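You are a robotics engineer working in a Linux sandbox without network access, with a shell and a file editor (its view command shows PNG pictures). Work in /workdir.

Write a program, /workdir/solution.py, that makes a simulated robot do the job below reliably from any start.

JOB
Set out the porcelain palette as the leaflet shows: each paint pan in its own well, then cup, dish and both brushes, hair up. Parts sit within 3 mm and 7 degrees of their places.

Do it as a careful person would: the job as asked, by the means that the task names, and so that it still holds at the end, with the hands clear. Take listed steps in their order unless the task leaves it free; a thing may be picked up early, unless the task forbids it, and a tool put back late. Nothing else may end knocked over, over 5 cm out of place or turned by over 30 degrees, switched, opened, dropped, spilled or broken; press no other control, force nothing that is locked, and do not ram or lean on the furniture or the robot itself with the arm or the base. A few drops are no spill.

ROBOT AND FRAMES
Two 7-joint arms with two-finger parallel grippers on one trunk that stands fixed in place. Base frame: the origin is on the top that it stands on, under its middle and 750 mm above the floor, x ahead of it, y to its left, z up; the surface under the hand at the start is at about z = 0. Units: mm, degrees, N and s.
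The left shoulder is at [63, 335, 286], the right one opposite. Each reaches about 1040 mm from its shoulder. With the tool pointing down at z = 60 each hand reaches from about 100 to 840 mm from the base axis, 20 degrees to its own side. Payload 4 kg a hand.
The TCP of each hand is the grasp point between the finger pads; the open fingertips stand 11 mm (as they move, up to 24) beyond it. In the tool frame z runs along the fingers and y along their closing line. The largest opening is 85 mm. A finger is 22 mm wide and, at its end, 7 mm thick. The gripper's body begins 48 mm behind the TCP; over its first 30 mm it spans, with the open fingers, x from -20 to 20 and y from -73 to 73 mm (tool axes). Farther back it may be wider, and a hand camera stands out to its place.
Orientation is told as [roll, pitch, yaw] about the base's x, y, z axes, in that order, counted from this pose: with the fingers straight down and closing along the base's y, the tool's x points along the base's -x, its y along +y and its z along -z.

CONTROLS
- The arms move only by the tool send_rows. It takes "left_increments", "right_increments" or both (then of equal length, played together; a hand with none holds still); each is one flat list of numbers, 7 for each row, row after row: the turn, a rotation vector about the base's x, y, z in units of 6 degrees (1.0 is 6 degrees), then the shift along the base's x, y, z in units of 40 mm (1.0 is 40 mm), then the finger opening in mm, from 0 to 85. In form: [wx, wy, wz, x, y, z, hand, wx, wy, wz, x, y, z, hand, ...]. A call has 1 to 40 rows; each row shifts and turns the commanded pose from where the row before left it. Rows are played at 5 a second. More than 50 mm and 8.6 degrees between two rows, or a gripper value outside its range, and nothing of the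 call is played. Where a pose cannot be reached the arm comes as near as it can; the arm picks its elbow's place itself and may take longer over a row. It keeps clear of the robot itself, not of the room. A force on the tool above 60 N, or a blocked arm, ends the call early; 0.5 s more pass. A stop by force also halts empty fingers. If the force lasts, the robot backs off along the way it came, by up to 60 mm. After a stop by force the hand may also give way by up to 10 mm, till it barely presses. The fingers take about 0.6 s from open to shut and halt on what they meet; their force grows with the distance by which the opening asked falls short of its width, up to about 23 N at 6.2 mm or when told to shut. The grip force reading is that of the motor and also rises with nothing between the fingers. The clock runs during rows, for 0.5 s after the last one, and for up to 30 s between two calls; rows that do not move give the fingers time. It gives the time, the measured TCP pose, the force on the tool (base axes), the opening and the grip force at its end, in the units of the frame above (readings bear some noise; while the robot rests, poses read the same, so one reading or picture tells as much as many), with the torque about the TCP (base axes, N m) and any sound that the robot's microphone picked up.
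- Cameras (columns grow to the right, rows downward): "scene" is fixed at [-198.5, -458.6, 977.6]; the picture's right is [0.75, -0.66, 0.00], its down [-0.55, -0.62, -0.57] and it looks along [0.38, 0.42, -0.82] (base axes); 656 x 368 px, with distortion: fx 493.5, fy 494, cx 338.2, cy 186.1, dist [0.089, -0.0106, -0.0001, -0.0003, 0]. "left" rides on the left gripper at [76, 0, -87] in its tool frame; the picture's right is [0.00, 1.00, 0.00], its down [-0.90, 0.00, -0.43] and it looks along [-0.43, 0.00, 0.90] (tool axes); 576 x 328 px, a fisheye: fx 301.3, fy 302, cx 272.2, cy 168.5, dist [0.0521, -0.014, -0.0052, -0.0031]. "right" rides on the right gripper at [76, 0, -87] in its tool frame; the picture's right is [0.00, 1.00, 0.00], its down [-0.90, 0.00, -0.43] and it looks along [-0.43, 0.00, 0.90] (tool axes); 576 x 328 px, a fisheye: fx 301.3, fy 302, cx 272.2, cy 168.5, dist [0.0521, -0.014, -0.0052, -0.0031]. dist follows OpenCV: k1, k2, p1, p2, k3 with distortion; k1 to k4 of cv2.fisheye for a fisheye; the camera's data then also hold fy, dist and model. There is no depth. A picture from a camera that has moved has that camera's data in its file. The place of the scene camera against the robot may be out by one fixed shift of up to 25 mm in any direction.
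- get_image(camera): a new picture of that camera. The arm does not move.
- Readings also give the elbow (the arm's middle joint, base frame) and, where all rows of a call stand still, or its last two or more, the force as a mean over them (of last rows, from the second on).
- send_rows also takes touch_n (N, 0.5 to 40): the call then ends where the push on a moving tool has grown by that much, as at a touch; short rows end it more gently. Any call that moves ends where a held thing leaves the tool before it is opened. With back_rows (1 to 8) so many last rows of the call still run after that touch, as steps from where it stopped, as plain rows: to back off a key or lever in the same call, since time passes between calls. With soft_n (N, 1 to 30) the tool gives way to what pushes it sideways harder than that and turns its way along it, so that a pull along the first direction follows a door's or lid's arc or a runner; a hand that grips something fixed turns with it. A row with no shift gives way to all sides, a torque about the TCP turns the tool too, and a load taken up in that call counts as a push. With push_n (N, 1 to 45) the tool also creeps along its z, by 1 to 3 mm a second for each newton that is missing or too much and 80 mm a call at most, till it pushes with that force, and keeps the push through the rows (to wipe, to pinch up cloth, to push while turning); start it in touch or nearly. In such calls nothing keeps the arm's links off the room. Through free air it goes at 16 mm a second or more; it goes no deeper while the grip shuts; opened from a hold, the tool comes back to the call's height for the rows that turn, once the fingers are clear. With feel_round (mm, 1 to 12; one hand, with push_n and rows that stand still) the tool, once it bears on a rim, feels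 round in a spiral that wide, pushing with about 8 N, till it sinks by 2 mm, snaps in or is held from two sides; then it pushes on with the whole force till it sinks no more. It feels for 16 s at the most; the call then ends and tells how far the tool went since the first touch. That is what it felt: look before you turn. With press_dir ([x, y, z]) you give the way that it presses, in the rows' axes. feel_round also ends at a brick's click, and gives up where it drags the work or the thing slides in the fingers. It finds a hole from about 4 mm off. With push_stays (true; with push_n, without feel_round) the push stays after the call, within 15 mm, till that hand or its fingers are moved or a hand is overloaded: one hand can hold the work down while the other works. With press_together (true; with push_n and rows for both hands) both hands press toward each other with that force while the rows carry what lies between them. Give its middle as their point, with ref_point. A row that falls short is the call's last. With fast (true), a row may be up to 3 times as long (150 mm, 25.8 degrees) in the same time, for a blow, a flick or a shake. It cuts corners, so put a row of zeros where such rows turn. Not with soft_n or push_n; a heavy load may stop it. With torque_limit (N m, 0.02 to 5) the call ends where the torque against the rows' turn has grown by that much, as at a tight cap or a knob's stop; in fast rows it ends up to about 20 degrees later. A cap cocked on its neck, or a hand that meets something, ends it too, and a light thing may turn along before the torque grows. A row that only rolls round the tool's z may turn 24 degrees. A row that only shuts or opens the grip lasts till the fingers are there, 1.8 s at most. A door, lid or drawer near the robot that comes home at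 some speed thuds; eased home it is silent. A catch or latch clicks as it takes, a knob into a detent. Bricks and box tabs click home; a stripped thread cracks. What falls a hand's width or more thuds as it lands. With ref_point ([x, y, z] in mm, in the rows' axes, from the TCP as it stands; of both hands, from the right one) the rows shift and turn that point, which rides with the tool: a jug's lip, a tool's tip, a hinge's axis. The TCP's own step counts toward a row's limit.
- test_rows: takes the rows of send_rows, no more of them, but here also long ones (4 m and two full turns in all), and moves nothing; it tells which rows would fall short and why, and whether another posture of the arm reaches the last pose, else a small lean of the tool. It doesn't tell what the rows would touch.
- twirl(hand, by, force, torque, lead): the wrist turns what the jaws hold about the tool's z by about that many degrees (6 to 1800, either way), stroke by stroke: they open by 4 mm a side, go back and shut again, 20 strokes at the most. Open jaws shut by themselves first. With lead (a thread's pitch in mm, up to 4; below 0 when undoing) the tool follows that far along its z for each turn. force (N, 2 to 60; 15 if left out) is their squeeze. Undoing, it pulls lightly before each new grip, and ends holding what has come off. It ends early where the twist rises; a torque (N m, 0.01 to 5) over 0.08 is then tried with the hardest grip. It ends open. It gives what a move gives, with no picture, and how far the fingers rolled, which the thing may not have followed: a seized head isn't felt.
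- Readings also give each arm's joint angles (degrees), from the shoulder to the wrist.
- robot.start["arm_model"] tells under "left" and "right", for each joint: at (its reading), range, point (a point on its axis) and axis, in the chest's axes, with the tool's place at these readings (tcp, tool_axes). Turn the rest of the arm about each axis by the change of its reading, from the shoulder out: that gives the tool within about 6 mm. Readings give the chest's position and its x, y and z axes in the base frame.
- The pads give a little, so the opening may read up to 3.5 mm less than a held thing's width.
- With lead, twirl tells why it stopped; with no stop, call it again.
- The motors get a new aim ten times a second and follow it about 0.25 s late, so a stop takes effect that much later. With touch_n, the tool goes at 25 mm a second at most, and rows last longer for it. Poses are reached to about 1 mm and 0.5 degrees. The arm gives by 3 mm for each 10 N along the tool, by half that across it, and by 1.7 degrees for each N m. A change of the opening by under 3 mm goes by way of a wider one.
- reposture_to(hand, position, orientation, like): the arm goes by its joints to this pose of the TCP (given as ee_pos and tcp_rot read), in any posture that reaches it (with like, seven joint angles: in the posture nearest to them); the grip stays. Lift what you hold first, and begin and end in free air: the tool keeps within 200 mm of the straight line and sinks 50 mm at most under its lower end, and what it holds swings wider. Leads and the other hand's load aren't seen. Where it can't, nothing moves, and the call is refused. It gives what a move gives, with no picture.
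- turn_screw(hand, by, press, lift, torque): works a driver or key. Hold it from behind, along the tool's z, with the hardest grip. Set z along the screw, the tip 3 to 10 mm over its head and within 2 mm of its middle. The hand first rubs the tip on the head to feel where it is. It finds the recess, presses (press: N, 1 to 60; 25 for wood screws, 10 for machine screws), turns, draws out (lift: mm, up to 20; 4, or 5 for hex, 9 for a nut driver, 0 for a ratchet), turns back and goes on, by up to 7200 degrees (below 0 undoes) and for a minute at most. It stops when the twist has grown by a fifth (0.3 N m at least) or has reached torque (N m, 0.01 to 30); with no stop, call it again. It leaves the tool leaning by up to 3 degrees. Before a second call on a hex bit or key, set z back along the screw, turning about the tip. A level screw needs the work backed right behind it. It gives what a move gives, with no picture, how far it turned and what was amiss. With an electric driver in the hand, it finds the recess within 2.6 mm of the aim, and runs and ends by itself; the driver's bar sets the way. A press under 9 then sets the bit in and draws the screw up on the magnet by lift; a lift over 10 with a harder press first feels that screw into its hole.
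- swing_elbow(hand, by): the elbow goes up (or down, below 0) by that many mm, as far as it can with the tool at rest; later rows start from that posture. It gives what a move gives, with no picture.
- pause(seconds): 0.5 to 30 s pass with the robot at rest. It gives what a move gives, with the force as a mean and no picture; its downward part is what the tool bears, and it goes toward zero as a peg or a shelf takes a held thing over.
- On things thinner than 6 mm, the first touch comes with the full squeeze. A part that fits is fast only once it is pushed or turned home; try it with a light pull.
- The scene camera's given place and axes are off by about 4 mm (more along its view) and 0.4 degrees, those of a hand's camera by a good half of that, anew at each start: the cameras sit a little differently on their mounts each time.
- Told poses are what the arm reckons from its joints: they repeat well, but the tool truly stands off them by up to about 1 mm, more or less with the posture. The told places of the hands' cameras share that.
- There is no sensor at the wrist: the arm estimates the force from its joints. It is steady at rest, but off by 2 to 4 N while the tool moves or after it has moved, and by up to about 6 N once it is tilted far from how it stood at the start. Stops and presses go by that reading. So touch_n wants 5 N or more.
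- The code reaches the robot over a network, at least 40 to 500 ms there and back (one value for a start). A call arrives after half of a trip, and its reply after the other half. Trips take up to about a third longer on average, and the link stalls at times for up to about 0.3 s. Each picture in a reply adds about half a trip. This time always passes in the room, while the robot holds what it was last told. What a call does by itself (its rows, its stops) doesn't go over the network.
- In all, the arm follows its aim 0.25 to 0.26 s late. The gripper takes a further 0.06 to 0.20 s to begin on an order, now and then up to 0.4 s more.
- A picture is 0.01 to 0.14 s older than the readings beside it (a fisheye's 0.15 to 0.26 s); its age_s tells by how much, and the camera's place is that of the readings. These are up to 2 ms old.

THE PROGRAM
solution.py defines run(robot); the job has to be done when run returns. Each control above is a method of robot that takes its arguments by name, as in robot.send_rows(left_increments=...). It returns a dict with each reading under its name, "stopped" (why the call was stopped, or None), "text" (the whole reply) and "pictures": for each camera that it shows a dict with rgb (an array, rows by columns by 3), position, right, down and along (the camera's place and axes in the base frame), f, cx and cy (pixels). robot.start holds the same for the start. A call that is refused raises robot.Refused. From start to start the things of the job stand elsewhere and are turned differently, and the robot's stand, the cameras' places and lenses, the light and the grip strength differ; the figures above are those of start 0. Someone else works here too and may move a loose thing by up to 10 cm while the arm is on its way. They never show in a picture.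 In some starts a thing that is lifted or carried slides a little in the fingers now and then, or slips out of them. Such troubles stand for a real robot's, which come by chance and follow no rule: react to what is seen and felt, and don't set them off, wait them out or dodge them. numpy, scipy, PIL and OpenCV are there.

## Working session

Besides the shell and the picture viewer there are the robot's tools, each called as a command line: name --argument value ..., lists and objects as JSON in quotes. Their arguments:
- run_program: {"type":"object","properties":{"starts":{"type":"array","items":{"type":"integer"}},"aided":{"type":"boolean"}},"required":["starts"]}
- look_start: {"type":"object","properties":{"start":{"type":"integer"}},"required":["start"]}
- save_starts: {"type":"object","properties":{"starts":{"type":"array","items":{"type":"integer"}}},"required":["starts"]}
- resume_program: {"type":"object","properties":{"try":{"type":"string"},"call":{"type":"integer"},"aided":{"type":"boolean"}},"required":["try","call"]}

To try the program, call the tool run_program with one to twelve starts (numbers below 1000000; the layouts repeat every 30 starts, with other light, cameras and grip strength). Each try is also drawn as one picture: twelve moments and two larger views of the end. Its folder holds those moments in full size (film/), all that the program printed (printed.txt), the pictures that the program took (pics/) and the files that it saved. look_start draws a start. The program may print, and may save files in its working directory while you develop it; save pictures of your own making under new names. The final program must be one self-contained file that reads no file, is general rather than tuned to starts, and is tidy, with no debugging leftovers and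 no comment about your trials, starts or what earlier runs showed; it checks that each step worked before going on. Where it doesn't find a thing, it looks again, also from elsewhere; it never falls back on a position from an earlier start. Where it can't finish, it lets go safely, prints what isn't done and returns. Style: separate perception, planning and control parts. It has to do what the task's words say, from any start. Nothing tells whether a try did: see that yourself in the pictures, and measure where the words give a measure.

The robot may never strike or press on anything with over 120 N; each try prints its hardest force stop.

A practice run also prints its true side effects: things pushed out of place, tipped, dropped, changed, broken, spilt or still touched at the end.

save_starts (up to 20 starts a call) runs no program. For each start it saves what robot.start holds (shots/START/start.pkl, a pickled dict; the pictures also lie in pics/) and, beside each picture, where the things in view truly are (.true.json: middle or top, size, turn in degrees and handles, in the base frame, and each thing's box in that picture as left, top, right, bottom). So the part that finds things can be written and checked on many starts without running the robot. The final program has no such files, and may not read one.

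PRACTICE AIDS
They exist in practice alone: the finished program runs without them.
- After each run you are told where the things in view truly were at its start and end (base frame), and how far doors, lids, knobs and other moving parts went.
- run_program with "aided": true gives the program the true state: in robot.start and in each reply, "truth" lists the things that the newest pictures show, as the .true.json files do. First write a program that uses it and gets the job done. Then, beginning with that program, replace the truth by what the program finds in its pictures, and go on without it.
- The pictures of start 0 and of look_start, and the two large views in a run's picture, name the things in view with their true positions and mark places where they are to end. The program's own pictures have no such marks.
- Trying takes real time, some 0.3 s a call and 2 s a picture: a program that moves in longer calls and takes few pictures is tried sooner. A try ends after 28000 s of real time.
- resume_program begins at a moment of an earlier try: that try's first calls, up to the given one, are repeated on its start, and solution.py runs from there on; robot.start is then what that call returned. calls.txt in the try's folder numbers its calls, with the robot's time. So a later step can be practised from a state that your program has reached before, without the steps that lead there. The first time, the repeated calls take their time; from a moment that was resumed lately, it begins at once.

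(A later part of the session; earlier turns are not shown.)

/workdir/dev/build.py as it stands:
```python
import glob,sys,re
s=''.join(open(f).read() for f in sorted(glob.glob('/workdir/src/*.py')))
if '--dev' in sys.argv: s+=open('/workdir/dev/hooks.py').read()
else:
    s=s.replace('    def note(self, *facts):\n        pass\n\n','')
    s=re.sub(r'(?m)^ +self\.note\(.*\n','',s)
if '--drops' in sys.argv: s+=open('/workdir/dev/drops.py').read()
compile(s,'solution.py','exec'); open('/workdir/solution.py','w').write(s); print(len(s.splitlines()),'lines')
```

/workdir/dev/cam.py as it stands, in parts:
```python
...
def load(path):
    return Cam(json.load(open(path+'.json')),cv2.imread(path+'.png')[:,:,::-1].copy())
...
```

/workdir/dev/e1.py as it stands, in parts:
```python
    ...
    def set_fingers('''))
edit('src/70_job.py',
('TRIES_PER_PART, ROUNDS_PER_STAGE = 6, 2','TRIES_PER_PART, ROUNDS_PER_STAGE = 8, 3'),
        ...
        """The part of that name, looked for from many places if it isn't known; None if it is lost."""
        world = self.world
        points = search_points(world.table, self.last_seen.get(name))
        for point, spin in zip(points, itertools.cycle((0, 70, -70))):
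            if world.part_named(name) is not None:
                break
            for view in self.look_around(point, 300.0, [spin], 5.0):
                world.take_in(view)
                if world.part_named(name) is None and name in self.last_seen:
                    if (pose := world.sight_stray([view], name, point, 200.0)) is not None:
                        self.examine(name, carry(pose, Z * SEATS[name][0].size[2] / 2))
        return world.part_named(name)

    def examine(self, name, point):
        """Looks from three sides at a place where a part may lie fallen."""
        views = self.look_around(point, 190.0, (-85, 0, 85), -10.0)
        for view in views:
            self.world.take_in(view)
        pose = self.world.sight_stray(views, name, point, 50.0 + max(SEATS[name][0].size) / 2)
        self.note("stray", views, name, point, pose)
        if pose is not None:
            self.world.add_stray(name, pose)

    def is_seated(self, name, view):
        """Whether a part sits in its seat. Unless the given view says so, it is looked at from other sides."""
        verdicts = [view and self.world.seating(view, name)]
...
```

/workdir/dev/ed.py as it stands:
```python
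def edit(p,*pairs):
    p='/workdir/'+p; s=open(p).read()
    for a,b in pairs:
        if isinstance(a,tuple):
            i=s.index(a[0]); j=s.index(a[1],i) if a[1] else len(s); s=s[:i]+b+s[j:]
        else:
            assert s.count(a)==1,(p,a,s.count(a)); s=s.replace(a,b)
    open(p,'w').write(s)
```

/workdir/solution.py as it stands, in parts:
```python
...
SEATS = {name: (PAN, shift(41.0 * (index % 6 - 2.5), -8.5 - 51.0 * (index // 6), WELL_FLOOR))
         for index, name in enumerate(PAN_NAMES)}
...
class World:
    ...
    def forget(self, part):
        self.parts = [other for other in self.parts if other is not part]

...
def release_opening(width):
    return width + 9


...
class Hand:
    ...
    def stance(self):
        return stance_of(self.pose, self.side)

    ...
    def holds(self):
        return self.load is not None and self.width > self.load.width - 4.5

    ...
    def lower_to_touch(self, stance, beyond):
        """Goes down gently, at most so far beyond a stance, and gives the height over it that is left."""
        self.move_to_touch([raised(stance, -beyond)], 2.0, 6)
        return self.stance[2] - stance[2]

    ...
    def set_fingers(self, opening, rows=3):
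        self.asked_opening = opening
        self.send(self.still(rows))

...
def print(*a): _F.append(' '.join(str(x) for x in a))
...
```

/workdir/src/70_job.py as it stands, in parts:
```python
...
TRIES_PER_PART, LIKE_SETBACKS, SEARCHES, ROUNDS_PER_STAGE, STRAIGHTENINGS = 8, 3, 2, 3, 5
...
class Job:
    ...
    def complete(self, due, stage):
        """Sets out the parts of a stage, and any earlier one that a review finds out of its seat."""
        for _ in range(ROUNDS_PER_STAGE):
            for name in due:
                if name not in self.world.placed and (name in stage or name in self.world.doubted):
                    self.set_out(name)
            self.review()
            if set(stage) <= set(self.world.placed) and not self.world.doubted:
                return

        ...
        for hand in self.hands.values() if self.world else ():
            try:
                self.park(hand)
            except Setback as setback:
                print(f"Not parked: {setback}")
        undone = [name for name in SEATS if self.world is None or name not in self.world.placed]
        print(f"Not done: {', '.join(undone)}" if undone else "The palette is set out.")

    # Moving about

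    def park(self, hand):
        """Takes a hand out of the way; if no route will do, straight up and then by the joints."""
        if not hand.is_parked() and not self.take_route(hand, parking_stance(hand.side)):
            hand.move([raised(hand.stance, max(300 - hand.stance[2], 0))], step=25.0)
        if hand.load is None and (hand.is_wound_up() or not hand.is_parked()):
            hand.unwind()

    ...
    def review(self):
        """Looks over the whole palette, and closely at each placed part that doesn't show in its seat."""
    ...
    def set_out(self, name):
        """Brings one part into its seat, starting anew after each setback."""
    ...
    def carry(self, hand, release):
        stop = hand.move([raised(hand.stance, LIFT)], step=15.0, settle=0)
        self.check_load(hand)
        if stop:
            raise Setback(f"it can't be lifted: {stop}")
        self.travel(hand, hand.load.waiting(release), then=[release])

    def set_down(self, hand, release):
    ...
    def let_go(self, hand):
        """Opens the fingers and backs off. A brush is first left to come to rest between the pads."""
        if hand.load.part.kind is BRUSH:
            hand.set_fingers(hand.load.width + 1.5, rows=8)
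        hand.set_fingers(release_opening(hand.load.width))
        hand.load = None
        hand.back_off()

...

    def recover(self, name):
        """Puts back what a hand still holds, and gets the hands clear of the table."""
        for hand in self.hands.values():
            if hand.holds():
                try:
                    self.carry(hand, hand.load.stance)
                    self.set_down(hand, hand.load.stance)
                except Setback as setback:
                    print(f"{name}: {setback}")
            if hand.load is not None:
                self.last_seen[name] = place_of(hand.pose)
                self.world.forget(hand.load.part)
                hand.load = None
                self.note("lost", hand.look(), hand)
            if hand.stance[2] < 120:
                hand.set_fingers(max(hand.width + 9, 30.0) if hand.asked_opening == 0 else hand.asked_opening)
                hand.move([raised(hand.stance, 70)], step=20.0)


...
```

```bash
cd /workdir/dev; python3 - <<'E'
from ed import edit
edit('src/70_job.py',
(('        for _ in range(ROUNDS_PER_STAGE):','    # Moving about'),'''        world = self.world
        for _ in range(ROUNDS_PER_STAGE):
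            try:
                for name in due:
                    if name not in world.placed and (name in stage or name in world.doubted):
                        self.set_out(name)
                self.review()
                if set(stage) <= set(world.placed) and not world.doubted:
                    return
            except Setback as setback:
                print(f"Interrupted: {setback}")

    def stand_down(self):
        """Gets the hands empty and clear, and tells what is done."""
        for hand in self.hands.values() if self.world else ():
            try:
                self.put_back(hand)
                self.park(hand)
            except Setback as setback:
                print(f"Not parked: {setback}")
        undone = [name for name in SEATS if self.world is None or name not in self.world.placed]
        print(f"Not done: {', '.join(undone)}" if undone else "The palette is set out.")

'''),
('''    def recover(self, name):
''','''    def put_back(self, hand):
        """Sets down what a hand holds: where it was picked up, or else straight below."""
        try:
            if hand.holds():
                self.carry(hand, hand.load.stance)
                self.set_down(hand, hand.load.stance)
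        except Setback:
            if hand.holds():
                hand.lower_to_touch(hand.stance, hand.stance[2])
                hand.set_fingers(release_opening(hand.load.width))

    def recover(self, name):
'''),
('''            if hand.holds():
                try:
                    self.carry(hand, hand.load.stance)
                    self.set_down(hand, hand.load.stance)
                except Setback as setback:
                    print(f"{name}: {setback}")
''','''            self.put_back(hand)
'''))
E
cd ..; python3 dev/build.py; python3 dev/lint.py; sed -n '/^# The job/,/# Getting to know/p' solution.py | head -75; sed -n '/def set_down/,$p' solution.py
```

```text
2375 lines
undefined set()
# The job
# ----------------------------------------------------------------------------

TRIES_PER_PART, LIKE_SETBACKS, SEARCHES, ROUNDS_PER_STAGE, STRAIGHTENINGS = 8, 3, 2, 3, 5
PLUMB_WITHIN = 1.0
CALIBRATION_VIEWS = ((235, -95), (175, -50), (175, 50), (235, 95))

# How far a part may be off in the fingers (see fit_held) when it has been gripped, carried or turned.
GRIPPED, CARRIED = (2, 0.1, 0.2, 0.1, 0.1, 0.1), (0.1, 0.05, 2.5, 0.1, 0.2, 0.1)
TURNED_UPRIGHT = (1, 0.2, 1.5, 0.1, 0.1, 0.1)


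class Job:
    def __init__(self, robot):
        self.hands = {side: Hand(robot, side) for side in SIDES}
        self.world = None
        self.last_seen = {}
        self.vain_searches = dict.fromkeys(SEATS, 0)

    def carry_out(self):
        try:
            self.get_ready()
            due = []
            for stage in STAGES:
                due += stage
                self.complete(due, stage)
        except Setback as setback:
            print(f"Giving up: {setback}")
        self.stand_down()

    def complete(self, due, stage):
        """Sets out the parts of a stage, and any earlier one that a review finds out of its seat."""
        world = self.world
        for _ in range(ROUNDS_PER_STAGE):
            try:
                for name in due:
                    if name not in world.placed and (name in stage or name in world.doubted):
                        self.set_out(name)
                self.review()
                if set(stage) <= set(world.placed) and not world.doubted:
                    return
            except Setback as setback:
                print(f"Interrupted: {setback}")

    def stand_down(self):
        """Gets the hands empty and clear, and tells what is done."""
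        for hand in self.hands.values() if self.world else ():
            try:
                self.put_back(hand)
                self.park(hand)
            except Setback as setback:
                print(f"Not parked: {setback}")
        undone = [name for name in SEATS if self.world is None or name not in self.world.placed]
        print(f"Not done: {', '.join(undone)}" if undone else "The palette is set out.")

    # Moving about

    def park(self, hand):
        """Takes a hand out of the way; if no route will do, straight up and then by the joints."""
        if not hand.is_parked() and not self.take_route(hand, parking_stance(hand.side)):
            hand.move([raised(hand.stance, max(300 - hand.stance[2], 0))], step=25.0)
        if hand.load is None and (hand.is_wound_up() or not hand.is_parked()):
            hand.unwind()

    def call_up(self, side):
        """Gives one hand the table to itself."""
        for hand in self.hands.values():
            if hand.side != side or (hand.load is None and hand.is_wound_up()):
                self.park(hand)
        return self.hands[side]

    def take_route(self, hand, goal, opening=None, then=()):
        """Takes a hand to a stance, if there is a clear route from which it can go on to further stances."""
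        planner = Planner(self.world, hand.load and hand.load.part)
        for path in itertools.islice(planner.routes(hand.side, hand.stance, goal, hand.balls(opening)), 0, 12, 4):
    def set_down(self, hand, release):
        part = hand.load.part
        hand.move([raised(release, 25)], step=15.0, settle=0)
        hand.lower_to_touch(release, 8)
        self.check_load(hand)
        part.pose, part.astray = hand.pose @ hand.load.held, False
        if part.kind is not BRUSH:
            part.pose = flat_pose(*part.middle()[:2], 0, yaw_of(part.pose))
        self.let_go(hand)

    def let_go(self, hand):
        """Opens the fingers and backs off. A brush is first left to come to rest between the pads."""
        if hand.load.part.kind is BRUSH:
            hand.set_fingers(hand.load.width + 1.5, rows=8)
        hand.set_fingers(release_opening(hand.load.width))
        hand.load = None
        hand.back_off()

    def insert(self, hand, name):
        """Eases a held part into its seat, lets it go and checks how it sits."""
        world, load = self.world, hand.load
        if not self.ease_in(hand, self.aim(hand, name)):
            raise Jammed("it doesn't go into its seat")
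        world.mark_placed(name, load.part)
        load.stance = hand.stance
        self.let_go(hand)
        view = hand.look()
        for _ in range(STRAIGHTENINGS if load.part.kind is BRUSH else 0):
            if not self.straighten(hand, load, world.sight_brush(view, name)):
                break
            view = hand.look()
        if not world.seating(view, name) and self.votes_for_seated(name) < 0:
            self.doubt(name)

    def straighten(self, hand, grasp, pose):
        """Takes hold again of a brush that has tipped in its hole and sets it plumb; tells whether it had to."""
        foot = place_of(tool_pose(grasp.stance) @ grasp.held)
        if pose is None or tilt_of(pose) < PLUMB_WITHIN or np.linalg.norm((place_of(pose) - foot)[:2]) > 4:
            return False
        stance = tipped_like(grasp.stance, hand.side, pose)
        if hand.move_to_touch([backed_off(stance, 25), stance], 5.0, 9):
            hand.back_off()
        else:
            hand.set_fingers(0.0)
            hand.load = grasp
            hand.move([grasp.stance], step=4.0)
            self.let_go(hand)
        return True

    def aim(self, hand, name):
        """Measures a held part and the palette in one picture; gives the stance that seats the part."""
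        world, load = self.world, hand.load
        kind, as_gripped = load.part.kind, load.held
        for _ in range(3):
            view, _ = self.measure_load(hand, TURNED_UPRIGHT if kind is BRUSH else CARRIED)
            if kind is BRUSH and gap_between(load.held, as_gripped) > 1.6:
                raise Setback("it has shifted in the fingers")
            palette = world.sight_palette(view, [kind.box(view.tool @ load.held, 2)])
            if palette is not None:
                return load.stance_for(palette @ SEATS[name][1], hand.stance)
            self.relocate_palette(hand)
            self.travel(hand, load.waiting(load.stance_for(world.seat(name), hand.stance)))
        raise Setback("the palette can't be made out")

    def ease_in(self, hand, target):
        """Lowers a part into its well or hole, and tells whether it is in."""
        is_brush = hand.load.part.kind is BRUSH
        depth = HOLE_DEPTH if is_brush else WELL_DEPTH
        hand.move([raised(target, max(depth + 10, 25))], step=12.0, settle=0)
        if hand.move_to_touch([raised(target, depth + 4)], 5.0, 9):
            return False
        height = hand.lower_to_touch(target, 5)
        self.check_load(hand)
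        if height < depth / 2:
            return height > -3.5
        return self.work_into_hole(hand, target) if is_brush else self.work_into_well(hand, target)

    def work_into_hole(self, hand, target):
        """Gets a brush in that has met the top of its socket."""
        hand.feel_for_hole(3.5)
        self.check_load(hand)
        off = (hand.stance - target)[:3]
        if off[2] > HOLE_DEPTH / 2 or np.linalg.norm(off[:2]) > 6:
            return False
        hand.move([raised(target, off[2] + 2)], step=1.5, settle=0)
        return hand.lower_to_touch(target, 8) < HOLE_DEPTH / 2

    def work_into_well(self, hand, target):
        """Gets a part in that has touched too high: it has met the rim, or has slid down in the fingers."""
        load = hand.load
        seat = tool_pose(target) @ load.held
        if self.shows_sunk(hand):
            return True
        target = load.stance_for(seat, hand.stance)
        excess = hand.stance[2] - target[2] - WELL_DEPTH
        target = aim_after_touch(target, hand.eye, hand.pose @ load.held, load.part.kind, excess)
        hand.move([raised(hand.stance, 4), raised(target, WELL_DEPTH + 4)], step=4.0, settle=0)
        height = hand.lower_to_touch(target, 5)
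        if height > WELL_DEPTH / 2:
            hand.feel_for_hole(3.5)
        self.check_load(hand)
        return np.linalg.norm((hand.stance - target)[:2]) < 6 and self.shows_sunk(hand)

    def shows_sunk(self, hand):
        """Whether a picture shows the part that a hand holds down in a well."""
        world, load = self.world, hand.load
        _, support = self.measure_load(hand, CARRIED, [PALETTE.box(world.palette), *world.placed_boxes(1.0)])
        height = (hand.pose @ load.held)[2, 3] - WELL_FLOOR
        return support > (0.6 if load.part.kind is PAN else 0.3) and height < WELL_DEPTH / 2

    def put_back(self, hand):
        """Sets down what a hand holds: where it was picked up, or else straight below."""
        try:
            if hand.holds():
                self.carry(hand, hand.load.stance)
                self.set_down(hand, hand.load.stance)
        except Setback:
            if hand.holds():
                hand.lower_to_touch(hand.stance, hand.stance[2])
                hand.set_fingers(release_opening(hand.load.width))

    def recover(self, name):
        """Puts back what a hand still holds, and gets the hands clear of the table."""
        for hand in self.hands.values():
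            self.put_back(hand)
            if hand.load is not None:
                self.last_seen[name] = place_of(hand.pose)
                self.world.forget(hand.load.part)
                hand.load = None
            if hand.stance[2] < 120:
                hand.set_fingers(max(hand.width + 9, 30.0) if hand.asked_opening == 0 else hand.asked_opening)
                hand.move([raised(hand.stance, 70)], step=20.0)


def run(robot):
    Job(robot).carry_out()
```

```bash
cd /workdir/dev; python3 - <<'E'
from ed import edit
edit('src/70_job.py',
('''                hand.set_fingers(release_opening(hand.load.width))

    def recover''','''                self.world.forget(hand.load.part)
                self.let_go(hand)

    def recover'''))
E
cd ..; python3 dev/build.py; python3 dev/lint.py; grep -n -i -E "note|truth|open\(|pickle|start [0-9]|trial|debug|TODO" solution.py; cp solution.py dev/frozen_v1.py
```

```text
2376 lines
undefined set()
```

run_program --starts '[100,101,102,103,104,105,106,107,108,109,110,111]'

```text
start 100: the program ran to its end; ended at 848 s after 470 calls; force stops 0; side effects: none; picture: runs/032_start100/film.png
truly, at the start (base frame, mm): porcelain palette middle [381.0, 136.0, 23.0], turned -175.0 degrees; yellow paint pan middle [381.0, -72.0, 8.0], turned 73.0 degrees; orange paint pan middle [171.0, 269.0, 8.0], turned 138.0 degrees; red paint pan middle [445.0, 4.0, 8.0], turned 108.0 degrees; pink paint pan middle [202.0, 170.0, 8.0], turned 118.0 degrees; purple paint pan middle [192.0, 218.0, 8.0], turned 82.0 degrees; blue paint pan middle [483.0, -134.0, 8.0], turned -125.0 degrees; teal paint pan middle [266.0, 467.0, 8.0], turned 111.0 degrees; green paint pan middle [273.0, -178.0, 8.0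], turned 89.0 degrees; ochre paint pan middle [281.0, -114.0, 8.0], turned -71.0 degrees; brown paint pan middle [387.0, -18.0, 8.0], turned -26.0 degrees; grey paint pan middle [408.0, 349.0, 8.0], turned 55.0 degrees; black paint pan middle [391.0, 455.0, 8.0], turned 108.0 degrees; water cup middle [440.0, 524.0, 25.0], turned -56.0 degrees; mixing dish middle [476.0, 337.0, 10.0], turned 175.0 degrees; red mop brush middle [487.0, -294.0, 20.0], turned -70.0 degrees
truly, at the end (base frame, mm): porcelain palette middle [381.0, 136.0, 23.0], turned -175.0 degrees; yellow paint pan middle [482.0, 152.0, 17.0], turned 5.0 degrees; orange paint pan middle [442.0, 149.0, 17.0], turned -175.0 degrees; red paint pan middle [401.0, 146.0, 17.0], turned -175.0 degrees; pink paint pan middle [360.0, 143.0, 17.0], turned -175.0 degrees; purple paint pan middle [319.0, 139.0, 17.0], turned 5.0 degrees; blue paint pan middle [278.0, 136.0, 17.0], turned -175.0 degrees; teal paint pan middle [478.0, 204.0, 17.0], turned -175.0 degrees; green paint pan middle [437.0, 200.0, 17.0], turned 4.0 degrees; ochre paint pan middle [397.0, 196.0, 17.0], turned 5.0 degrees; brown paint pan middle [355.0, 193.0, 17.0], turned 5.0 degrees; grey paint pan middle [315.0, 190.0, 17.0], turned 5.0 degrees; black paint pan middle [274.0, 186.0, 17.0], turned 5.0 degrees; water cup middle [477.0, 92.0, 35.0], turned -51.0 degrees; mixing dish middle [404.0, 86.0, 20.0], turned -175.0 degrees; red mop brush middle [329.0, 80.0, 105.0], turned -104.0 degrees
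green pan: the fingers closed to 0.0 mm
black brush: no hand can take it to its place
The palette is set out.

start 101: the program ran to its end; ended at 664 s after 428 calls; force stops 0; side effects: none; picture: runs/032_start101/film.png
truly, at the start (base frame, mm): porcelain palette middle [319.0, 38.0, 23.0], turned 174.0 degrees; yellow paint pan middle [327.0, -195.0, 8.0], turned 96.0 degrees; orange paint pan middle [375.0, 213.0, 8.0], turned -92.0 degrees; red paint pan middle [117.0, -137.0, 8.0], turned 126.0 degrees; pink paint pan middle [216.0, 308.0, 8.0], turned -88.0 degrees; purple paint pan middle [572.0, 349.0, 8.0], turned 144.0 degrees; blue paint pan middle [275.0, -150.0, 8.0], turned 24.0 degrees; teal paint pan middle [393.0, 286.0, 8.0], turned 77.0 degrees; green paint pan middle [203.0, -110.0, 8.0], turned -63.0 degrees; ochre paint pan middle [532.0, -170.0, 8.0], turned 7.0 degrees; brown paint pan middle [458.0, -194.0, 8.0], turned 158.0 degrees; grey paint pan middle [301.0, 359.0, 8.0], turned 6.0 degrees; black paint pan middle [480.0, 292.0, 8.0], turned -150.0 degrees; water cup middle [407.0, 498.0, 25.0], turned 82.0 degrees; mixing dish middle [157.0, 206.0, 10.0], turned 124.0 degrees; red mop brush middle [419.0, -334.0, 20.0], turned -99.0 degrees
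truly, at the end (base frame, mm): porcelain palette middle [319.0, 38.0, 23.0], turned 174.0 degrees; yellow paint pan middle [421.0, 36.0, 17.0], turned 174.0 degrees; orange paint pan middle [380.0, 40.0, 17.0], turned -6.0 degrees; red paint pan middle [340.0, 44.0, 17.0], turned 174.0 degrees; pink paint pan middle [299.0, 49.0, 17.0], turned -6.0 degrees; purple paint pan middle [259.0, 53.0, 17.0], turned -6.0 degrees; blue paint pan middle [217.0, 57.0, 17.0], turned -6.0 degrees; teal paint pan middle [427.0, 87.0, 17.0], turned -6.0 degrees; green paint pan middle [386.0, 91.0, 17.0], turned -6.0 degrees; ochre paint pan middle [345.0, 95.0, 17.0], turned -6.0 degrees; brown paint pan middle [304.0, 100.0, 17.0], turned 174.0 degrees; grey paint pan middle [264.0, 104.0, 17.0], turned -5.0 degrees; black paint pan middle [223.0, 108.0, 17.0], turned 174.0 degrees; water cup middle [405.0, -23.0, 35.0], turned 76.0 degrees; mixing dish middle [332.0, -15.0, 20.0], turned 84.0 degrees; red mop brush middle [258.0, -7.0, 105.0], turned -120.0 degrees
grey pan: the fingers closed to 0.0 mm
The palette is set out.

start 102: the program ran to its end; ended at 802 s after 444 calls; force stops 0; side effects: none; picture: runs/032_start102/film.png
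truly, at the start (base frame, mm): porcelain palette middle [215.0, 34.0, 23.0], turned -178.0 degrees; yellow paint pan middle [447.0, 103.0, 8.0], turned 25.0 degrees; orange paint pan middle [180.0, 227.0, 8.0], turned -165.0 degrees; red paint pan middle [260.0, -127.0, 8.0], turned -49.0 degrees; pink paint pan middle [463.0, 515.0, 8.0], turned 76.0 degrees; purple paint pan middle [469.0, 230.0, 8.0], turned 173.0 degrees; blue paint pan middle [394.0, 199.0, 8.0], turned 36.0 degrees; teal paint pan middle [296.0, 393.0, 8.0], turned -18.0 degrees; green paint pan middle [316.0, -338.0, 8.0], turned -126.0 degrees; ochre paint pan middle [169.0, -117.0, 8.0], turned 148.0 degrees; brown paint pan middle [418.0, -111.0, 8.0], turned -142.0 degrees; grey paint pan middle [395.0, 140.0, 8.0], turned 17.0 degrees; black paint pan middle [390.0, 436.0, 8.0], turned 74.0 degrees; water cup middle [577.0, 328.0, 25.0], turned 129.0 degrees; mixing dish middle [389.0, 290.0, 10.0], turned 113.0 degrees; red mop brush middle [370.0, -246.0, 20.0], turned -109.0 degrees
truly, at the end (base frame, mm): porcelain palette middle [215.0, 34.0, 23.0], turned -178.0 degrees; yellow paint pan middle [317.0, 47.0, 17.0], turned 2.0 degrees; orange paint pan middle [276.0, 45.0, 17.0], turned -177.0 degrees; red paint pan middle [235.0, 43.0, 17.0], turned 2.0 degrees; pink paint pan middle [194.0, 42.0, 17.0], turned 2.0 degrees; purple paint pan middle [154.0, 39.0, 17.0], turned -178.0 degrees; blue paint pan middle [112.0, 38.0, 17.0], turned 2.0 degrees; teal paint pan middle [315.0, 97.0, 17.0], turned 2.0 degrees; green paint pan middle [274.0, 95.0, 17.0], turned -177.0 degrees; ochre paint pan middle [234.0, 94.0, 17.0], turned -178.0 degrees; brown paint pan middle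 [192.0, 92.0, 17.0], turned -178.0 degrees; grey paint pan middle [151.0, 90.0, 17.0], turned 2.0 degrees; black paint pan middle [110.0, 89.0, 17.0], turned 3.0 degrees; water cup middle [309.0, -14.0, 35.0], turned 116.0 degrees; mixing dish middle [235.0, -17.0, 20.0], turned 92.0 degrees; red mop brush middle [161.0, -20.0, 105.0], turned -135.0 degrees
green pan: the fingers closed to 0.0 mm
The palette is set out.

start 103: the program ran to its end; ended at 821 s after 484 calls; force stops 0; side effects: none; picture: runs/032_start103/film.png
truly, at the start (base frame, mm): porcelain palette middle [189.0, -160.0, 23.0], turned 177.0 degrees; yellow paint pan middle [390.0, -356.0, 8.0], turned -54.0 degrees; orange paint pan middle [330.0, -20.0, 8.0], turned -67.0 degrees; red paint pan middle [232.0, -492.0, 8.0], turned -121.0 degrees; pink paint pan middle [463.0, -138.0, 8.0], turned -3.0 degrees; purple paint pan middle [116.0, 40.0, 8.0], turned 69.0 degrees; blue paint pan middle [478.0, -206.0, 8.0], turned 108.0 degrees; teal paint pan middle [421.0, 108.0, 8.0], turned 130.0 degrees; green paint pan middle [198.0, -394.0, 8.0], turned 81.0 degrees; ochre paint pan middle [297.0, -399.0, 8.0], turned -101.0 degrees; brown paint pan middle [373.0, -272.0, 8.0], turned -82.0 degrees; grey paint pan middle [471.0, -61.0, 8.0], turned -95.0 degrees; black paint pan middle [371.0, 223.0, 8.0], turned -7.0 degrees; water cup middle [344.0, 70.0, 25.0], turned 159.0 degrees; mixing dish middle [164.0, 173.0, 10.0], turned 79.0 degrees; red mop brush middle [445.0, -497.0, 20.0], turned -80.0 degrees
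truly, at the end (base frame, mm): porcelain palette middle [189.0, -160.0, 23.0], turned 177.0 degrees; yellow paint pan middle [292.0, -157.0, 17.0], turned -3.0 degrees; orange paint pan middle [251.0, -155.0, 17.0], turned -3.0 degrees; red paint pan middle [210.0, -153.0, 17.0], turned -3.0 degrees; pink paint pan middle [169.0, -151.0, 17.0], turned -3.0 degrees; purple paint pan middle [128.0, -148.0, 17.0], turned -3.0 degrees; blue paint pan middle [87.0, -147.0, 17.0], turned 178.0 degrees; teal paint pan middle [294.0, -106.0, 17.0], turned 177.0 degrees; green paint pan middle [253.0, -104.0, 17.0], turned 177.0 degrees; ochre paint pan middle [213.0, -102.0, 17.0], turned -3.0 degrees; brown paint pan middle [172.0, -100.0, 17.0], turned -2.0 degrees; grey paint pan middle [130.0, -98.0, 17.0], turned 177.0 degrees; black paint pan middle [90.0, -95.0, 17.0], turned -2.0 degrees; water cup middle [279.0, -217.0, 35.0], turned 160.0 degrees; mixing dish middle [205.0, -213.0, 20.0], turned 87.0 degrees; red mop brush middle [131.0, -209.0, 105.0], turned 112.0 degrees
The palette is set out.

start 104: the program ran to its end; ended at 825 s after 433 calls; force stops 0; side effects: none; picture: runs/032_start104/film.png
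truly, at the start (base frame, mm): porcelain palette middle [387.0, 35.0, 23.0], turned -114.0 degrees; yellow paint pan middle [413.0, -447.0, 8.0], turned 49.0 degrees; orange paint pan middle [283.0, 264.0, 8.0], turned 41.0 degrees; red paint pan middle [201.0, -32.0, 8.0], turned -21.0 degrees; pink paint pan middle [147.0, 282.0, 8.0], turned 162.0 degrees; purple paint pan middle [265.0, 365.0, 8.0], turned 53.0 degrees; blue paint pan middle [471.0, -227.0, 8.0], turned -32.0 degrees; teal paint pan middle [134.0, 156.0, 8.0], turned -152.0 degrees; green paint pan middle [218.0, -179.0, 8.0], turned 157.0 degrees; ochre paint pan middle [194.0, 71.0, 8.0], turned 123.0 degrees; brown paint pan middle [372.0, -343.0, 8.0], turned 126.0 degrees; grey paint pan middle [400.0, 406.0, 8.0], turned 15.0 degrees; black paint pan middle [188.0, 220.0, 8.0], turned -57.0 degrees; water cup middle [391.0, 254.0, 25.0], turned 119.0 degrees; mixing dish middle [510.0, 309.0, 10.0], turned 67.0 degrees; red mop brush middle [250.0, -350.0, 20.0], turned -69.0 degrees
truly, at the end (base frame, mm): porcelain palette middle [387.0, 35.0, 23.0], turned -114.0 degrees; yellow paint pan middle [421.0, 132.0, 17.0], turned 67.0 degrees; orange paint pan middle [405.0, 94.0, 17.0], turned 66.0 degrees; red paint pan middle [388.0, 56.0, 17.0], turned 66.0 degrees; pink paint pan middle [371.0, 19.0, 17.0], turned -114.0 degrees; purple paint pan middle [354.0, -18.0, 17.0], turned 66.0 degrees; blue paint pan middle [338.0, -56.0, 17.0], turned -114.0 degrees; teal paint pan middle [375.0, 152.0, 17.0], turned -114.0 degrees; green paint pan middle [358.0, 115.0, 17.0], turned -114.0 degrees; ochre paint pan middle [341.0, 77.0, 17.0], turned 66.0 degrees; brown paint pan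 middle [324.0, 40.0, 17.0], turned 66.0 degrees; grey paint pan middle [308.0, 2.0, 17.0], turned 66.0 degrees; black paint pan middle [292.0, -35.0, 17.0], turned -113.0 degrees; water cup middle [472.0, 98.0, 35.0], turned 126.0 degrees; mixing dish middle [442.0, 30.0, 20.0], turned 66.0 degrees; red mop brush middle [412.0, -37.0, 105.0], turned -150.0 degrees
cup: it isn't where it was seen
The palette is set out.

start 105: the program ran to its end; ended at 795 s after 503 calls; force stops 0; side effects: none; picture: runs/032_start105/film.png
truly, at the start (base frame, mm): porcelain palette middle [319.0, 110.0, 23.0], turned -90.0 degrees; yellow paint pan middle [314.0, -66.0, 8.0], turned 152.0 degrees; orange paint pan middle [136.0, 431.0, 8.0], turned -17.0 degrees; red paint pan middle [173.0, -20.0, 8.0], turned -35.0 degrees; pink paint pan middle [399.0, 282.0, 8.0], turned -172.0 degrees; purple paint pan middle [140.0, 521.0, 8.0], turned 151.0 degrees; blue paint pan middle [390.0, -55.0, 8.0], turned -171.0 degrees; teal paint pan middle [179.0, 261.0, 8.0], turned 56.0 degrees; green paint pan middle [196.0, -195.0, 8.0], turned 174.0 degrees; ochre paint pan middle [122.0, 21.0, 8.0], turned 152.0 degrees; brown paint pan middle [187.0, 160.0, 8.0], turned -168.0 degrees; grey paint pan middle [284.0, 468.0, 8.0], turned -142.0 degrees; black paint pan middle [450.0, 219.0, 8.0], turned -105.0 degrees; water cup middle [229.0, 368.0, 25.0], turned -74.0 degrees; mixing dish middle [361.0, 360.0, 10.0], turned -115.0 degrees; red mop brush middle [370.0, -307.0, 20.0], turned -101.0 degrees
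truly, at the end (base frame, mm): porcelain palette middle [319.0, 110.0, 23.0], turned -90.0 degrees; yellow paint pan middle [311.0, 213.0, 17.0], turned 90.0 degrees; orange paint pan middle [311.0, 172.0, 17.0], turned 90.0 degrees; red paint pan middle [311.0, 131.0, 17.0], turned -90.0 degrees; pink paint pan middle [311.0, 89.0, 17.0], turned -90.0 degrees; purple paint pan middle [311.0, 49.0, 17.0], turned 90.0 degrees; blue paint pan middle [311.0, 7.0, 17.0], turned -90.0 degrees; teal paint pan middle [260.0, 212.0, 17.0], turned 90.0 degrees; green paint pan middle [260.0, 172.0, 17.0], turned -90.0 degrees; ochre paint pan middle [260.0, 130.0, 17.0], turned 90.0 degrees; brown paint pan middle [260.0, 89.0, 17.0], turned 90.0 degrees; grey paint pan middle [260.0, 48.0, 17.0], turned -90.0 degrees; black paint pan middle [260.0, 7.0, 17.0], turned -90.0 degrees; water cup middle [370.0, 202.0, 35.0], turned -74.0 degrees; mixing dish middle [371.0, 128.0, 20.0], turned -180.0 degrees; red mop brush middle [371.0, 55.0, 105.0], turned -121.0 degrees
dish: it slipped from the fingers
The palette is set out.

start 106: the program ran to its end; ended at 770 s after 449 calls; force stops 0; side effects: none; picture: runs/032_start106/film.png
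truly, at the start (base frame, mm): porcelain palette middle [378.0, 60.0, 23.0], turned -87.0 degrees; yellow paint pan middle [167.0, 26.0, 8.0], turned 92.0 degrees; orange paint pan middle [347.0, 394.0, 8.0], turned -3.0 degrees; red paint pan middle [227.0, -275.0, 8.0], turned -73.0 degrees; pink paint pan middle [119.0, 202.0, 8.0], turned 10.0 degrees; purple paint pan middle [445.0, 497.0, 8.0], turned -66.0 degrees; blue paint pan middle [241.0, 70.0, 8.0], turned 112.0 degrees; teal paint pan middle [246.0, 136.0, 8.0], turned -102.0 degrees; green paint pan middle [316.0, -177.0, 8.0], turned -110.0 degrees; ochre paint pan middle [450.0, -183.0, 8.0], turned -83.0 degrees; brown paint pan middle [172.0, -23.0, 8.0], turned -68.0 degrees; grey paint pan middle [432.0, 268.0, 8.0], turned -4.0 degrees; black paint pan middle [569.0, 343.0, 8.0], turned 8.0 degrees; water cup middle [304.0, 310.0, 25.0], turned 172.0 degrees; mixing dish middle [211.0, 454.0, 10.0], turned -15.0 degrees; red mop brush middle [466.0, -332.0, 20.0], turned -105.0 degrees
truly, at the end (base frame, mm): porcelain palette middle [378.0, 60.0, 23.0], turned -87.0 degrees; yellow paint pan middle [365.0, 161.0, 17.0], turned 92.0 degrees; orange paint pan middle [367.0, 121.0, 17.0], turned -88.0 degrees; red paint pan middle [369.0, 80.0, 17.0], turned -88.0 degrees; pink paint pan middle [371.0, 39.0, 17.0], turned 93.0 degrees; purple paint pan middle [372.0, -2.0, 17.0], turned -88.0 degrees; blue paint pan middle [374.0, -43.0, 17.0], turned 92.0 degrees; teal paint pan middle [314.0, 159.0, 17.0], turned -87.0 degrees; green paint pan middle [316.0, 119.0, 17.0], turned -88.0 degrees; ochre paint pan middle [318.0, 78.0, 17.0], turned -88.0 degrees; brown paint pan middle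 [319.0, 37.0, 17.0], turned -88.0 degrees; grey paint pan middle [322.0, -5.0, 17.0], turned -87.0 degrees; black paint pan middle [323.0, -46.0, 17.0], turned -88.0 degrees; water cup middle [425.0, 153.0, 35.0], turned 175.0 degrees; mixing dish middle [429.0, 80.0, 20.0], turned 2.0 degrees; red mop brush middle [432.0, 7.0, 105.0], turned -136.0 degrees
The palette is set out.

start 107: the program ran to its end; ended at 729 s after 401 calls; force stops 0; side effects: none; picture: runs/032_start107/film.png
truly, at the start (base frame, mm): porcelain palette middle [369.0, 10.0, 23.0], turned -90.0 degrees; yellow paint pan middle [225.0, -188.0, 8.0], turned 139.0 degrees; orange paint pan middle [224.0, 42.0, 8.0], turned 95.0 degrees; red paint pan middle [503.0, -147.0, 8.0], turned -47.0 degrees; pink paint pan middle [208.0, 288.0, 8.0], turned -172.0 degrees; purple paint pan middle [445.0, 182.0, 8.0], turned 109.0 degrees; blue paint pan middle [227.0, -456.0, 8.0], turned 119.0 degrees; teal paint pan middle [451.0, 276.0, 8.0], turned 41.0 degrees; green paint pan middle [411.0, -157.0, 8.0], turned -125.0 degrees; ochre paint pan middle [341.0, -257.0, 8.0], turned -8.0 degrees; brown paint pan middle [233.0, -126.0, 8.0], turned -50.0 degrees; grey paint pan middle [203.0, 165.0, 8.0], turned -123.0 degrees; black paint pan middle [316.0, 306.0, 8.0], turned -41.0 degrees; water cup middle [114.0, 216.0, 25.0], turned -87.0 degrees; mixing dish middle [499.0, 126.0, 10.0], turned -179.0 degrees; red mop brush middle [300.0, -373.0, 20.0], turned -87.0 degrees
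truly, at the end (base frame, mm): porcelain palette middle [369.0, 10.0, 23.0], turned -90.0 degrees; yellow paint pan middle [361.0, 112.0, 17.0], turned -90.0 degrees; orange paint pan middle [361.0, 71.0, 17.0], turned 90.0 degrees; red paint pan middle [361.0, 30.0, 17.0], turned -90.0 degrees; pink paint pan middle [361.0, -10.0, 17.0], turned 90.0 degrees; purple paint pan middle [361.0, -52.0, 17.0], turned 90.0 degrees; blue paint pan middle [361.0, -93.0, 17.0], turned 90.0 degrees; teal paint pan middle [310.0, 112.0, 17.0], turned 90.0 degrees; green paint pan middle [310.0, 71.0, 17.0], turned -90.0 degrees; ochre paint pan middle [310.0, 30.0, 17.0], turned 90.0 degrees; brown paint pan middle [310.0, -10.0, 17.0], turned -90.0 degrees; grey paint pan middle [310.0, -51.0, 17.0], turned -90.0 degrees; black paint pan middle [310.0, -93.0, 17.0], turned -90.0 degrees; water cup middle [421.0, 102.0, 35.0], turned -87.0 degrees; mixing dish middle [421.0, 28.0, 20.0], turned -90.0 degrees; red mop brush middle [421.0, -45.0, 105.0], turned -150.0 degrees
The palette is set out.

start 108: the program ran to its end; ended at 786 s after 478 calls; force stops 0; side effects: none; picture: runs/032_start108/film.png
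truly, at the start (base frame, mm): porcelain palette middle [383.0, 131.0, 23.0], turned -92.0 degrees; yellow paint pan middle [414.0, -127.0, 8.0], turned 142.0 degrees; orange paint pan middle [107.0, 260.0, 8.0], turned -21.0 degrees; red paint pan middle [169.0, -123.0, 8.0], turned 31.0 degrees; pink paint pan middle [403.0, 349.0, 8.0], turned -124.0 degrees; purple paint pan middle [495.0, 420.0, 8.0], turned 168.0 degrees; blue paint pan middle [242.0, 169.0, 8.0], turned 17.0 degrees; teal paint pan middle [473.0, 322.0, 8.0], turned -51.0 degrees; green paint pan middle [199.0, -189.0, 8.0], turned -116.0 degrees; ochre paint pan middle [345.0, -78.0, 8.0], turned 162.0 degrees; brown paint pan middle [245.0, -5.0, 8.0], turned -70.0 degrees; grey paint pan middle [163.0, 44.0, 8.0], turned 4.0 degrees; black paint pan middle [215.0, 244.0, 8.0], turned 137.0 degrees; water cup middle [222.0, 430.0, 25.0], turned -11.0 degrees; mixing dish middle [313.0, 410.0, 10.0], turned -31.0 degrees; red mop brush middle [370.0, -288.0, 20.0], turned -69.0 degrees
truly, at the end (base frame, mm): porcelain palette middle [383.0, 131.0, 23.0], turned -92.0 degrees; yellow paint pan middle [378.0, 233.0, 17.0], turned 87.0 degrees; orange paint pan middle [376.0, 192.0, 17.0], turned -93.0 degrees; red paint pan middle [375.0, 152.0, 17.0], turned 88.0 degrees; pink paint pan middle [374.0, 110.0, 17.0], turned -92.0 degrees; purple paint pan middle [372.0, 69.0, 17.0], turned 88.0 degrees; blue paint pan middle [370.0, 29.0, 17.0], turned 87.0 degrees; teal paint pan middle [327.0, 235.0, 17.0], turned -92.0 degrees; green paint pan middle [326.0, 195.0, 17.0], turned -92.0 degrees; ochre paint pan middle [324.0, 154.0, 17.0], turned 87.0 degrees; brown paint pan middle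 [323.0, 113.0, 17.0], turned -92.0 degrees; grey paint pan middle [321.0, 72.0, 17.0], turned -92.0 degrees; black paint pan middle [319.0, 31.0, 17.0], turned 87.0 degrees; water cup middle [438.0, 220.0, 35.0], turned -3.0 degrees; mixing dish middle [435.0, 147.0, 20.0], turned -2.0 degrees; red mop brush middle [432.0, 73.0, 105.0], turned -135.0 degrees
grey pan: it slipped from the fingers
black brush: it has shifted in the fingers
The palette is set out.

start 109: the program ran to its end; ended at 794 s after 413 calls; force stops 0; side effects: none; picture: runs/032_start109/film.png
truly, at the start (base frame, mm): porcelain palette middle [354.0, -69.0, 23.0], turned -94.0 degrees; yellow paint pan middle [425.0, -242.0, 8.0], turned 135.0 degrees; orange paint pan middle [469.0, 323.0, 8.0], turned -2.0 degrees; red paint pan middle [338.0, -268.0, 8.0], turned 16.0 degrees; pink paint pan middle [280.0, 177.0, 8.0], turned 154.0 degrees; purple paint pan middle [374.0, 164.0, 8.0], turned 129.0 degrees; blue paint pan middle [267.0, -273.0, 8.0], turned 112.0 degrees; teal paint pan middle [158.0, 11.0, 8.0], turned -28.0 degrees; green paint pan middle [350.0, -493.0, 8.0], turned -74.0 degrees; ochre paint pan middle [220.0, -75.0, 8.0], turned 132.0 degrees; brown paint pan middle [482.0, -230.0, 8.0], turned 90.0 degrees; grey paint pan middle [485.0, -98.0, 8.0], turned 97.0 degrees; black paint pan middle [232.0, 259.0, 8.0], turned 154.0 degrees; water cup middle [384.0, 379.0, 25.0], turned 120.0 degrees; mixing dish middle [110.0, 214.0, 10.0], turned -8.0 degrees; red mop brush middle [327.0, -418.0, 20.0], turned -77.0 degrees
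truly, at the end (base frame, mm): porcelain palette middle [354.0, -69.0, 23.0], turned -94.0 degrees; yellow paint pan middle [352.0, 34.0, 17.0], turned 87.0 degrees; orange paint pan middle [350.0, -7.0, 17.0], turned 86.0 degrees; red paint pan middle [347.0, -48.0, 17.0], turned 86.0 degrees; pink paint pan middle [345.0, -89.0, 17.0], turned 87.0 degrees; purple paint pan middle [342.0, -130.0, 17.0], turned 86.0 degrees; blue paint pan middle [339.0, -171.0, 17.0], turned 86.0 degrees; teal paint pan middle [301.0, 37.0, 17.0], turned -93.0 degrees; green paint pan middle [299.0, -4.0, 17.0], turned -94.0 degrees; ochre paint pan middle [297.0, -45.0, 17.0], turned 86.0 degrees; brown paint pan middle [294.0, -86.0, 17.0], turned 87.0 degrees; grey paint pan middle [291.0, -127.0, 17.0], turned 86.0 degrees; black paint pan middle [288.0, -168.0, 17.0], turned 87.0 degrees; water cup middle [411.0, 20.0, 35.0], turned 116.0 degrees; mixing dish middle [407.0, -54.0, 20.0], turned -94.0 degrees; red mop brush middle [403.0, -128.0, 105.0], turned -165.0 degrees
The palette is set out.

start 110: the program ran to its end; ended at 747 s after 466 calls; force stops 0; side effects: none; picture: runs/032_start110/film.png
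truly, at the start (base frame, mm): porcelain palette middle [368.0, 8.0, 23.0], turned -97.0 degrees; yellow paint pan middle [228.0, -86.0, 8.0], turned -81.0 degrees; orange paint pan middle [529.0, 348.0, 8.0], turned -29.0 degrees; red paint pan middle [209.0, -190.0, 8.0], turned 77.0 degrees; pink paint pan middle [193.0, 33.0, 8.0], turned 57.0 degrees; purple paint pan middle [119.0, 245.0, 8.0], turned 148.0 degrees; blue paint pan middle [456.0, -172.0, 8.0], turned 33.0 degrees; teal paint pan middle [249.0, 240.0, 8.0], turned 113.0 degrees; green paint pan middle [97.0, -72.0, 8.0], turned -159.0 degrees; ochre paint pan middle [464.0, -285.0, 8.0], turned 11.0 degrees; brown paint pan middle [197.0, 84.0, 8.0], turned -78.0 degrees; grey paint pan middle [423.0, 338.0, 8.0], turned -13.0 degrees; black paint pan middle [372.0, 341.0, 8.0], turned 97.0 degrees; water cup middle [151.0, 456.0, 25.0], turned -9.0 degrees; mixing dish middle [346.0, 271.0, 10.0], turned 54.0 degrees; red mop brush middle [313.0, -299.0, 20.0], turned -102.0 degrees
truly, at the end (base frame, mm): porcelain palette middle [368.0, 8.0, 23.0], turned -97.0 degrees; yellow paint pan middle [372.0, 110.0, 17.0], turned -97.0 degrees; orange paint pan middle [367.0, 70.0, 17.0], turned -97.0 degrees; red paint pan middle [362.0, 29.0, 17.0], turned 83.0 degrees; pink paint pan middle [357.0, -11.0, 17.0], turned 83.0 degrees; purple paint pan middle [351.0, -52.0, 17.0], turned -97.0 degrees; blue paint pan middle [346.0, -92.0, 17.0], turned 83.0 degrees; teal paint pan middle [322.0, 117.0, 17.0], turned 83.0 degrees; green paint pan middle [317.0, 76.0, 17.0], turned -97.0 degrees; ochre paint pan middle [311.0, 36.0, 17.0], turned 83.0 degrees; brown paint pan middle [307.0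, -5.0, 17.0], turned -98.0 degrees; grey paint pan middle [301.0, -45.0, 17.0], turned -97.0 degrees; black paint pan middle [295.0, -86.0, 17.0], turned 83.0 degrees; water cup middle [430.0, 93.0, 35.0], turned -16.0 degrees; mixing dish middle [421.0, 19.0, 20.0], turned 83.0 degrees; red mop brush middle [412.0, -54.0, 105.0], turned -150.0 degrees
black pan: the fingers closed to 0.0 mm
The palette is set out.

start 111: the program ran to its end; ended at 668 s after 419 calls; force stops 0; side effects: none; picture: runs/032_start111/film.png
truly, at the start (base frame, mm): porcelain palette middle [412.0, -67.0, 23.0], turned -90.0 degrees; yellow paint pan middle [527.0, -267.0, 8.0], turned -101.0 degrees; orange paint pan middle [411.0, 220.0, 8.0], turned 84.0 degrees; red paint pan middle [263.0, 7.0, 8.0], turned 79.0 degrees; pink paint pan middle [387.0, 111.0, 8.0], turned -5.0 degrees; purple paint pan middle [469.0, 228.0, 8.0], turned 51.0 degrees; blue paint pan middle [373.0, -247.0, 8.0], turned 127.0 degrees; teal paint pan middle [159.0, 178.0, 8.0], turned 59.0 degrees; green paint pan middle [489.0, -397.0, 8.0], turned 91.0 degrees; ochre paint pan middle [123.0, -107.0, 8.0], turned 123.0 degrees; brown paint pan middle [148.0, -335.0, 8.0], turned 36.0 degrees; grey paint pan middle [280.0, -123.0, 8.0], turned 124.0 degrees; black paint pan middle [391.0, 317.0, 8.0], turned 3.0 degrees; water cup middle [222.0, 298.0, 25.0], turned -97.0 degrees; mixing dish middle [542.0, 246.0, 10.0], turned -71.0 degrees; red mop brush middle [341.0, -407.0, 20.0], turned -100.0 degrees
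truly, at the end (base frame, mm): porcelain palette middle [412.0, -67.0, 23.0], turned -90.0 degrees; yellow paint pan middle [403.0, 35.0, 17.0], turned 91.0 degrees; orange paint pan middle [403.0, -6.0, 17.0], turned 90.0 degrees; red paint pan middle [404.0, -47.0, 17.0], turned 91.0 degrees; pink paint pan middle [404.0, -87.0, 17.0], turned -89.0 degrees; purple paint pan middle [404.0, -129.0, 17.0], turned 91.0 degrees; blue paint pan middle [405.0, -170.0, 17.0], turned 91.0 degrees; teal paint pan middle [352.0, 35.0, 17.0], turned 91.0 degrees; green paint pan middle [352.0, -6.0, 17.0], turned 90.0 degrees; ochre paint pan middle [353.0, -47.0, 17.0], turned 90.0 degrees; brown paint pan middle [353.0, -88.0, 17.0], turned -90.0 degrees; grey paint pan middle [353.0, -129.0, 17.0], turned 91.0 degrees; black paint pan middle [353.0, -170.0, 17.0], turned 90.0 degrees; water cup middle [463.0, 26.0, 35.0], turned -97.0 degrees; mixing dish middle [464.0, -49.0, 20.0], turned 91.0 degrees; red mop brush middle [464.0, -123.0, 105.0], turned -165.0 degrees
yellow pan: the fingers closed to 0.0 mm
The palette is set out.
```

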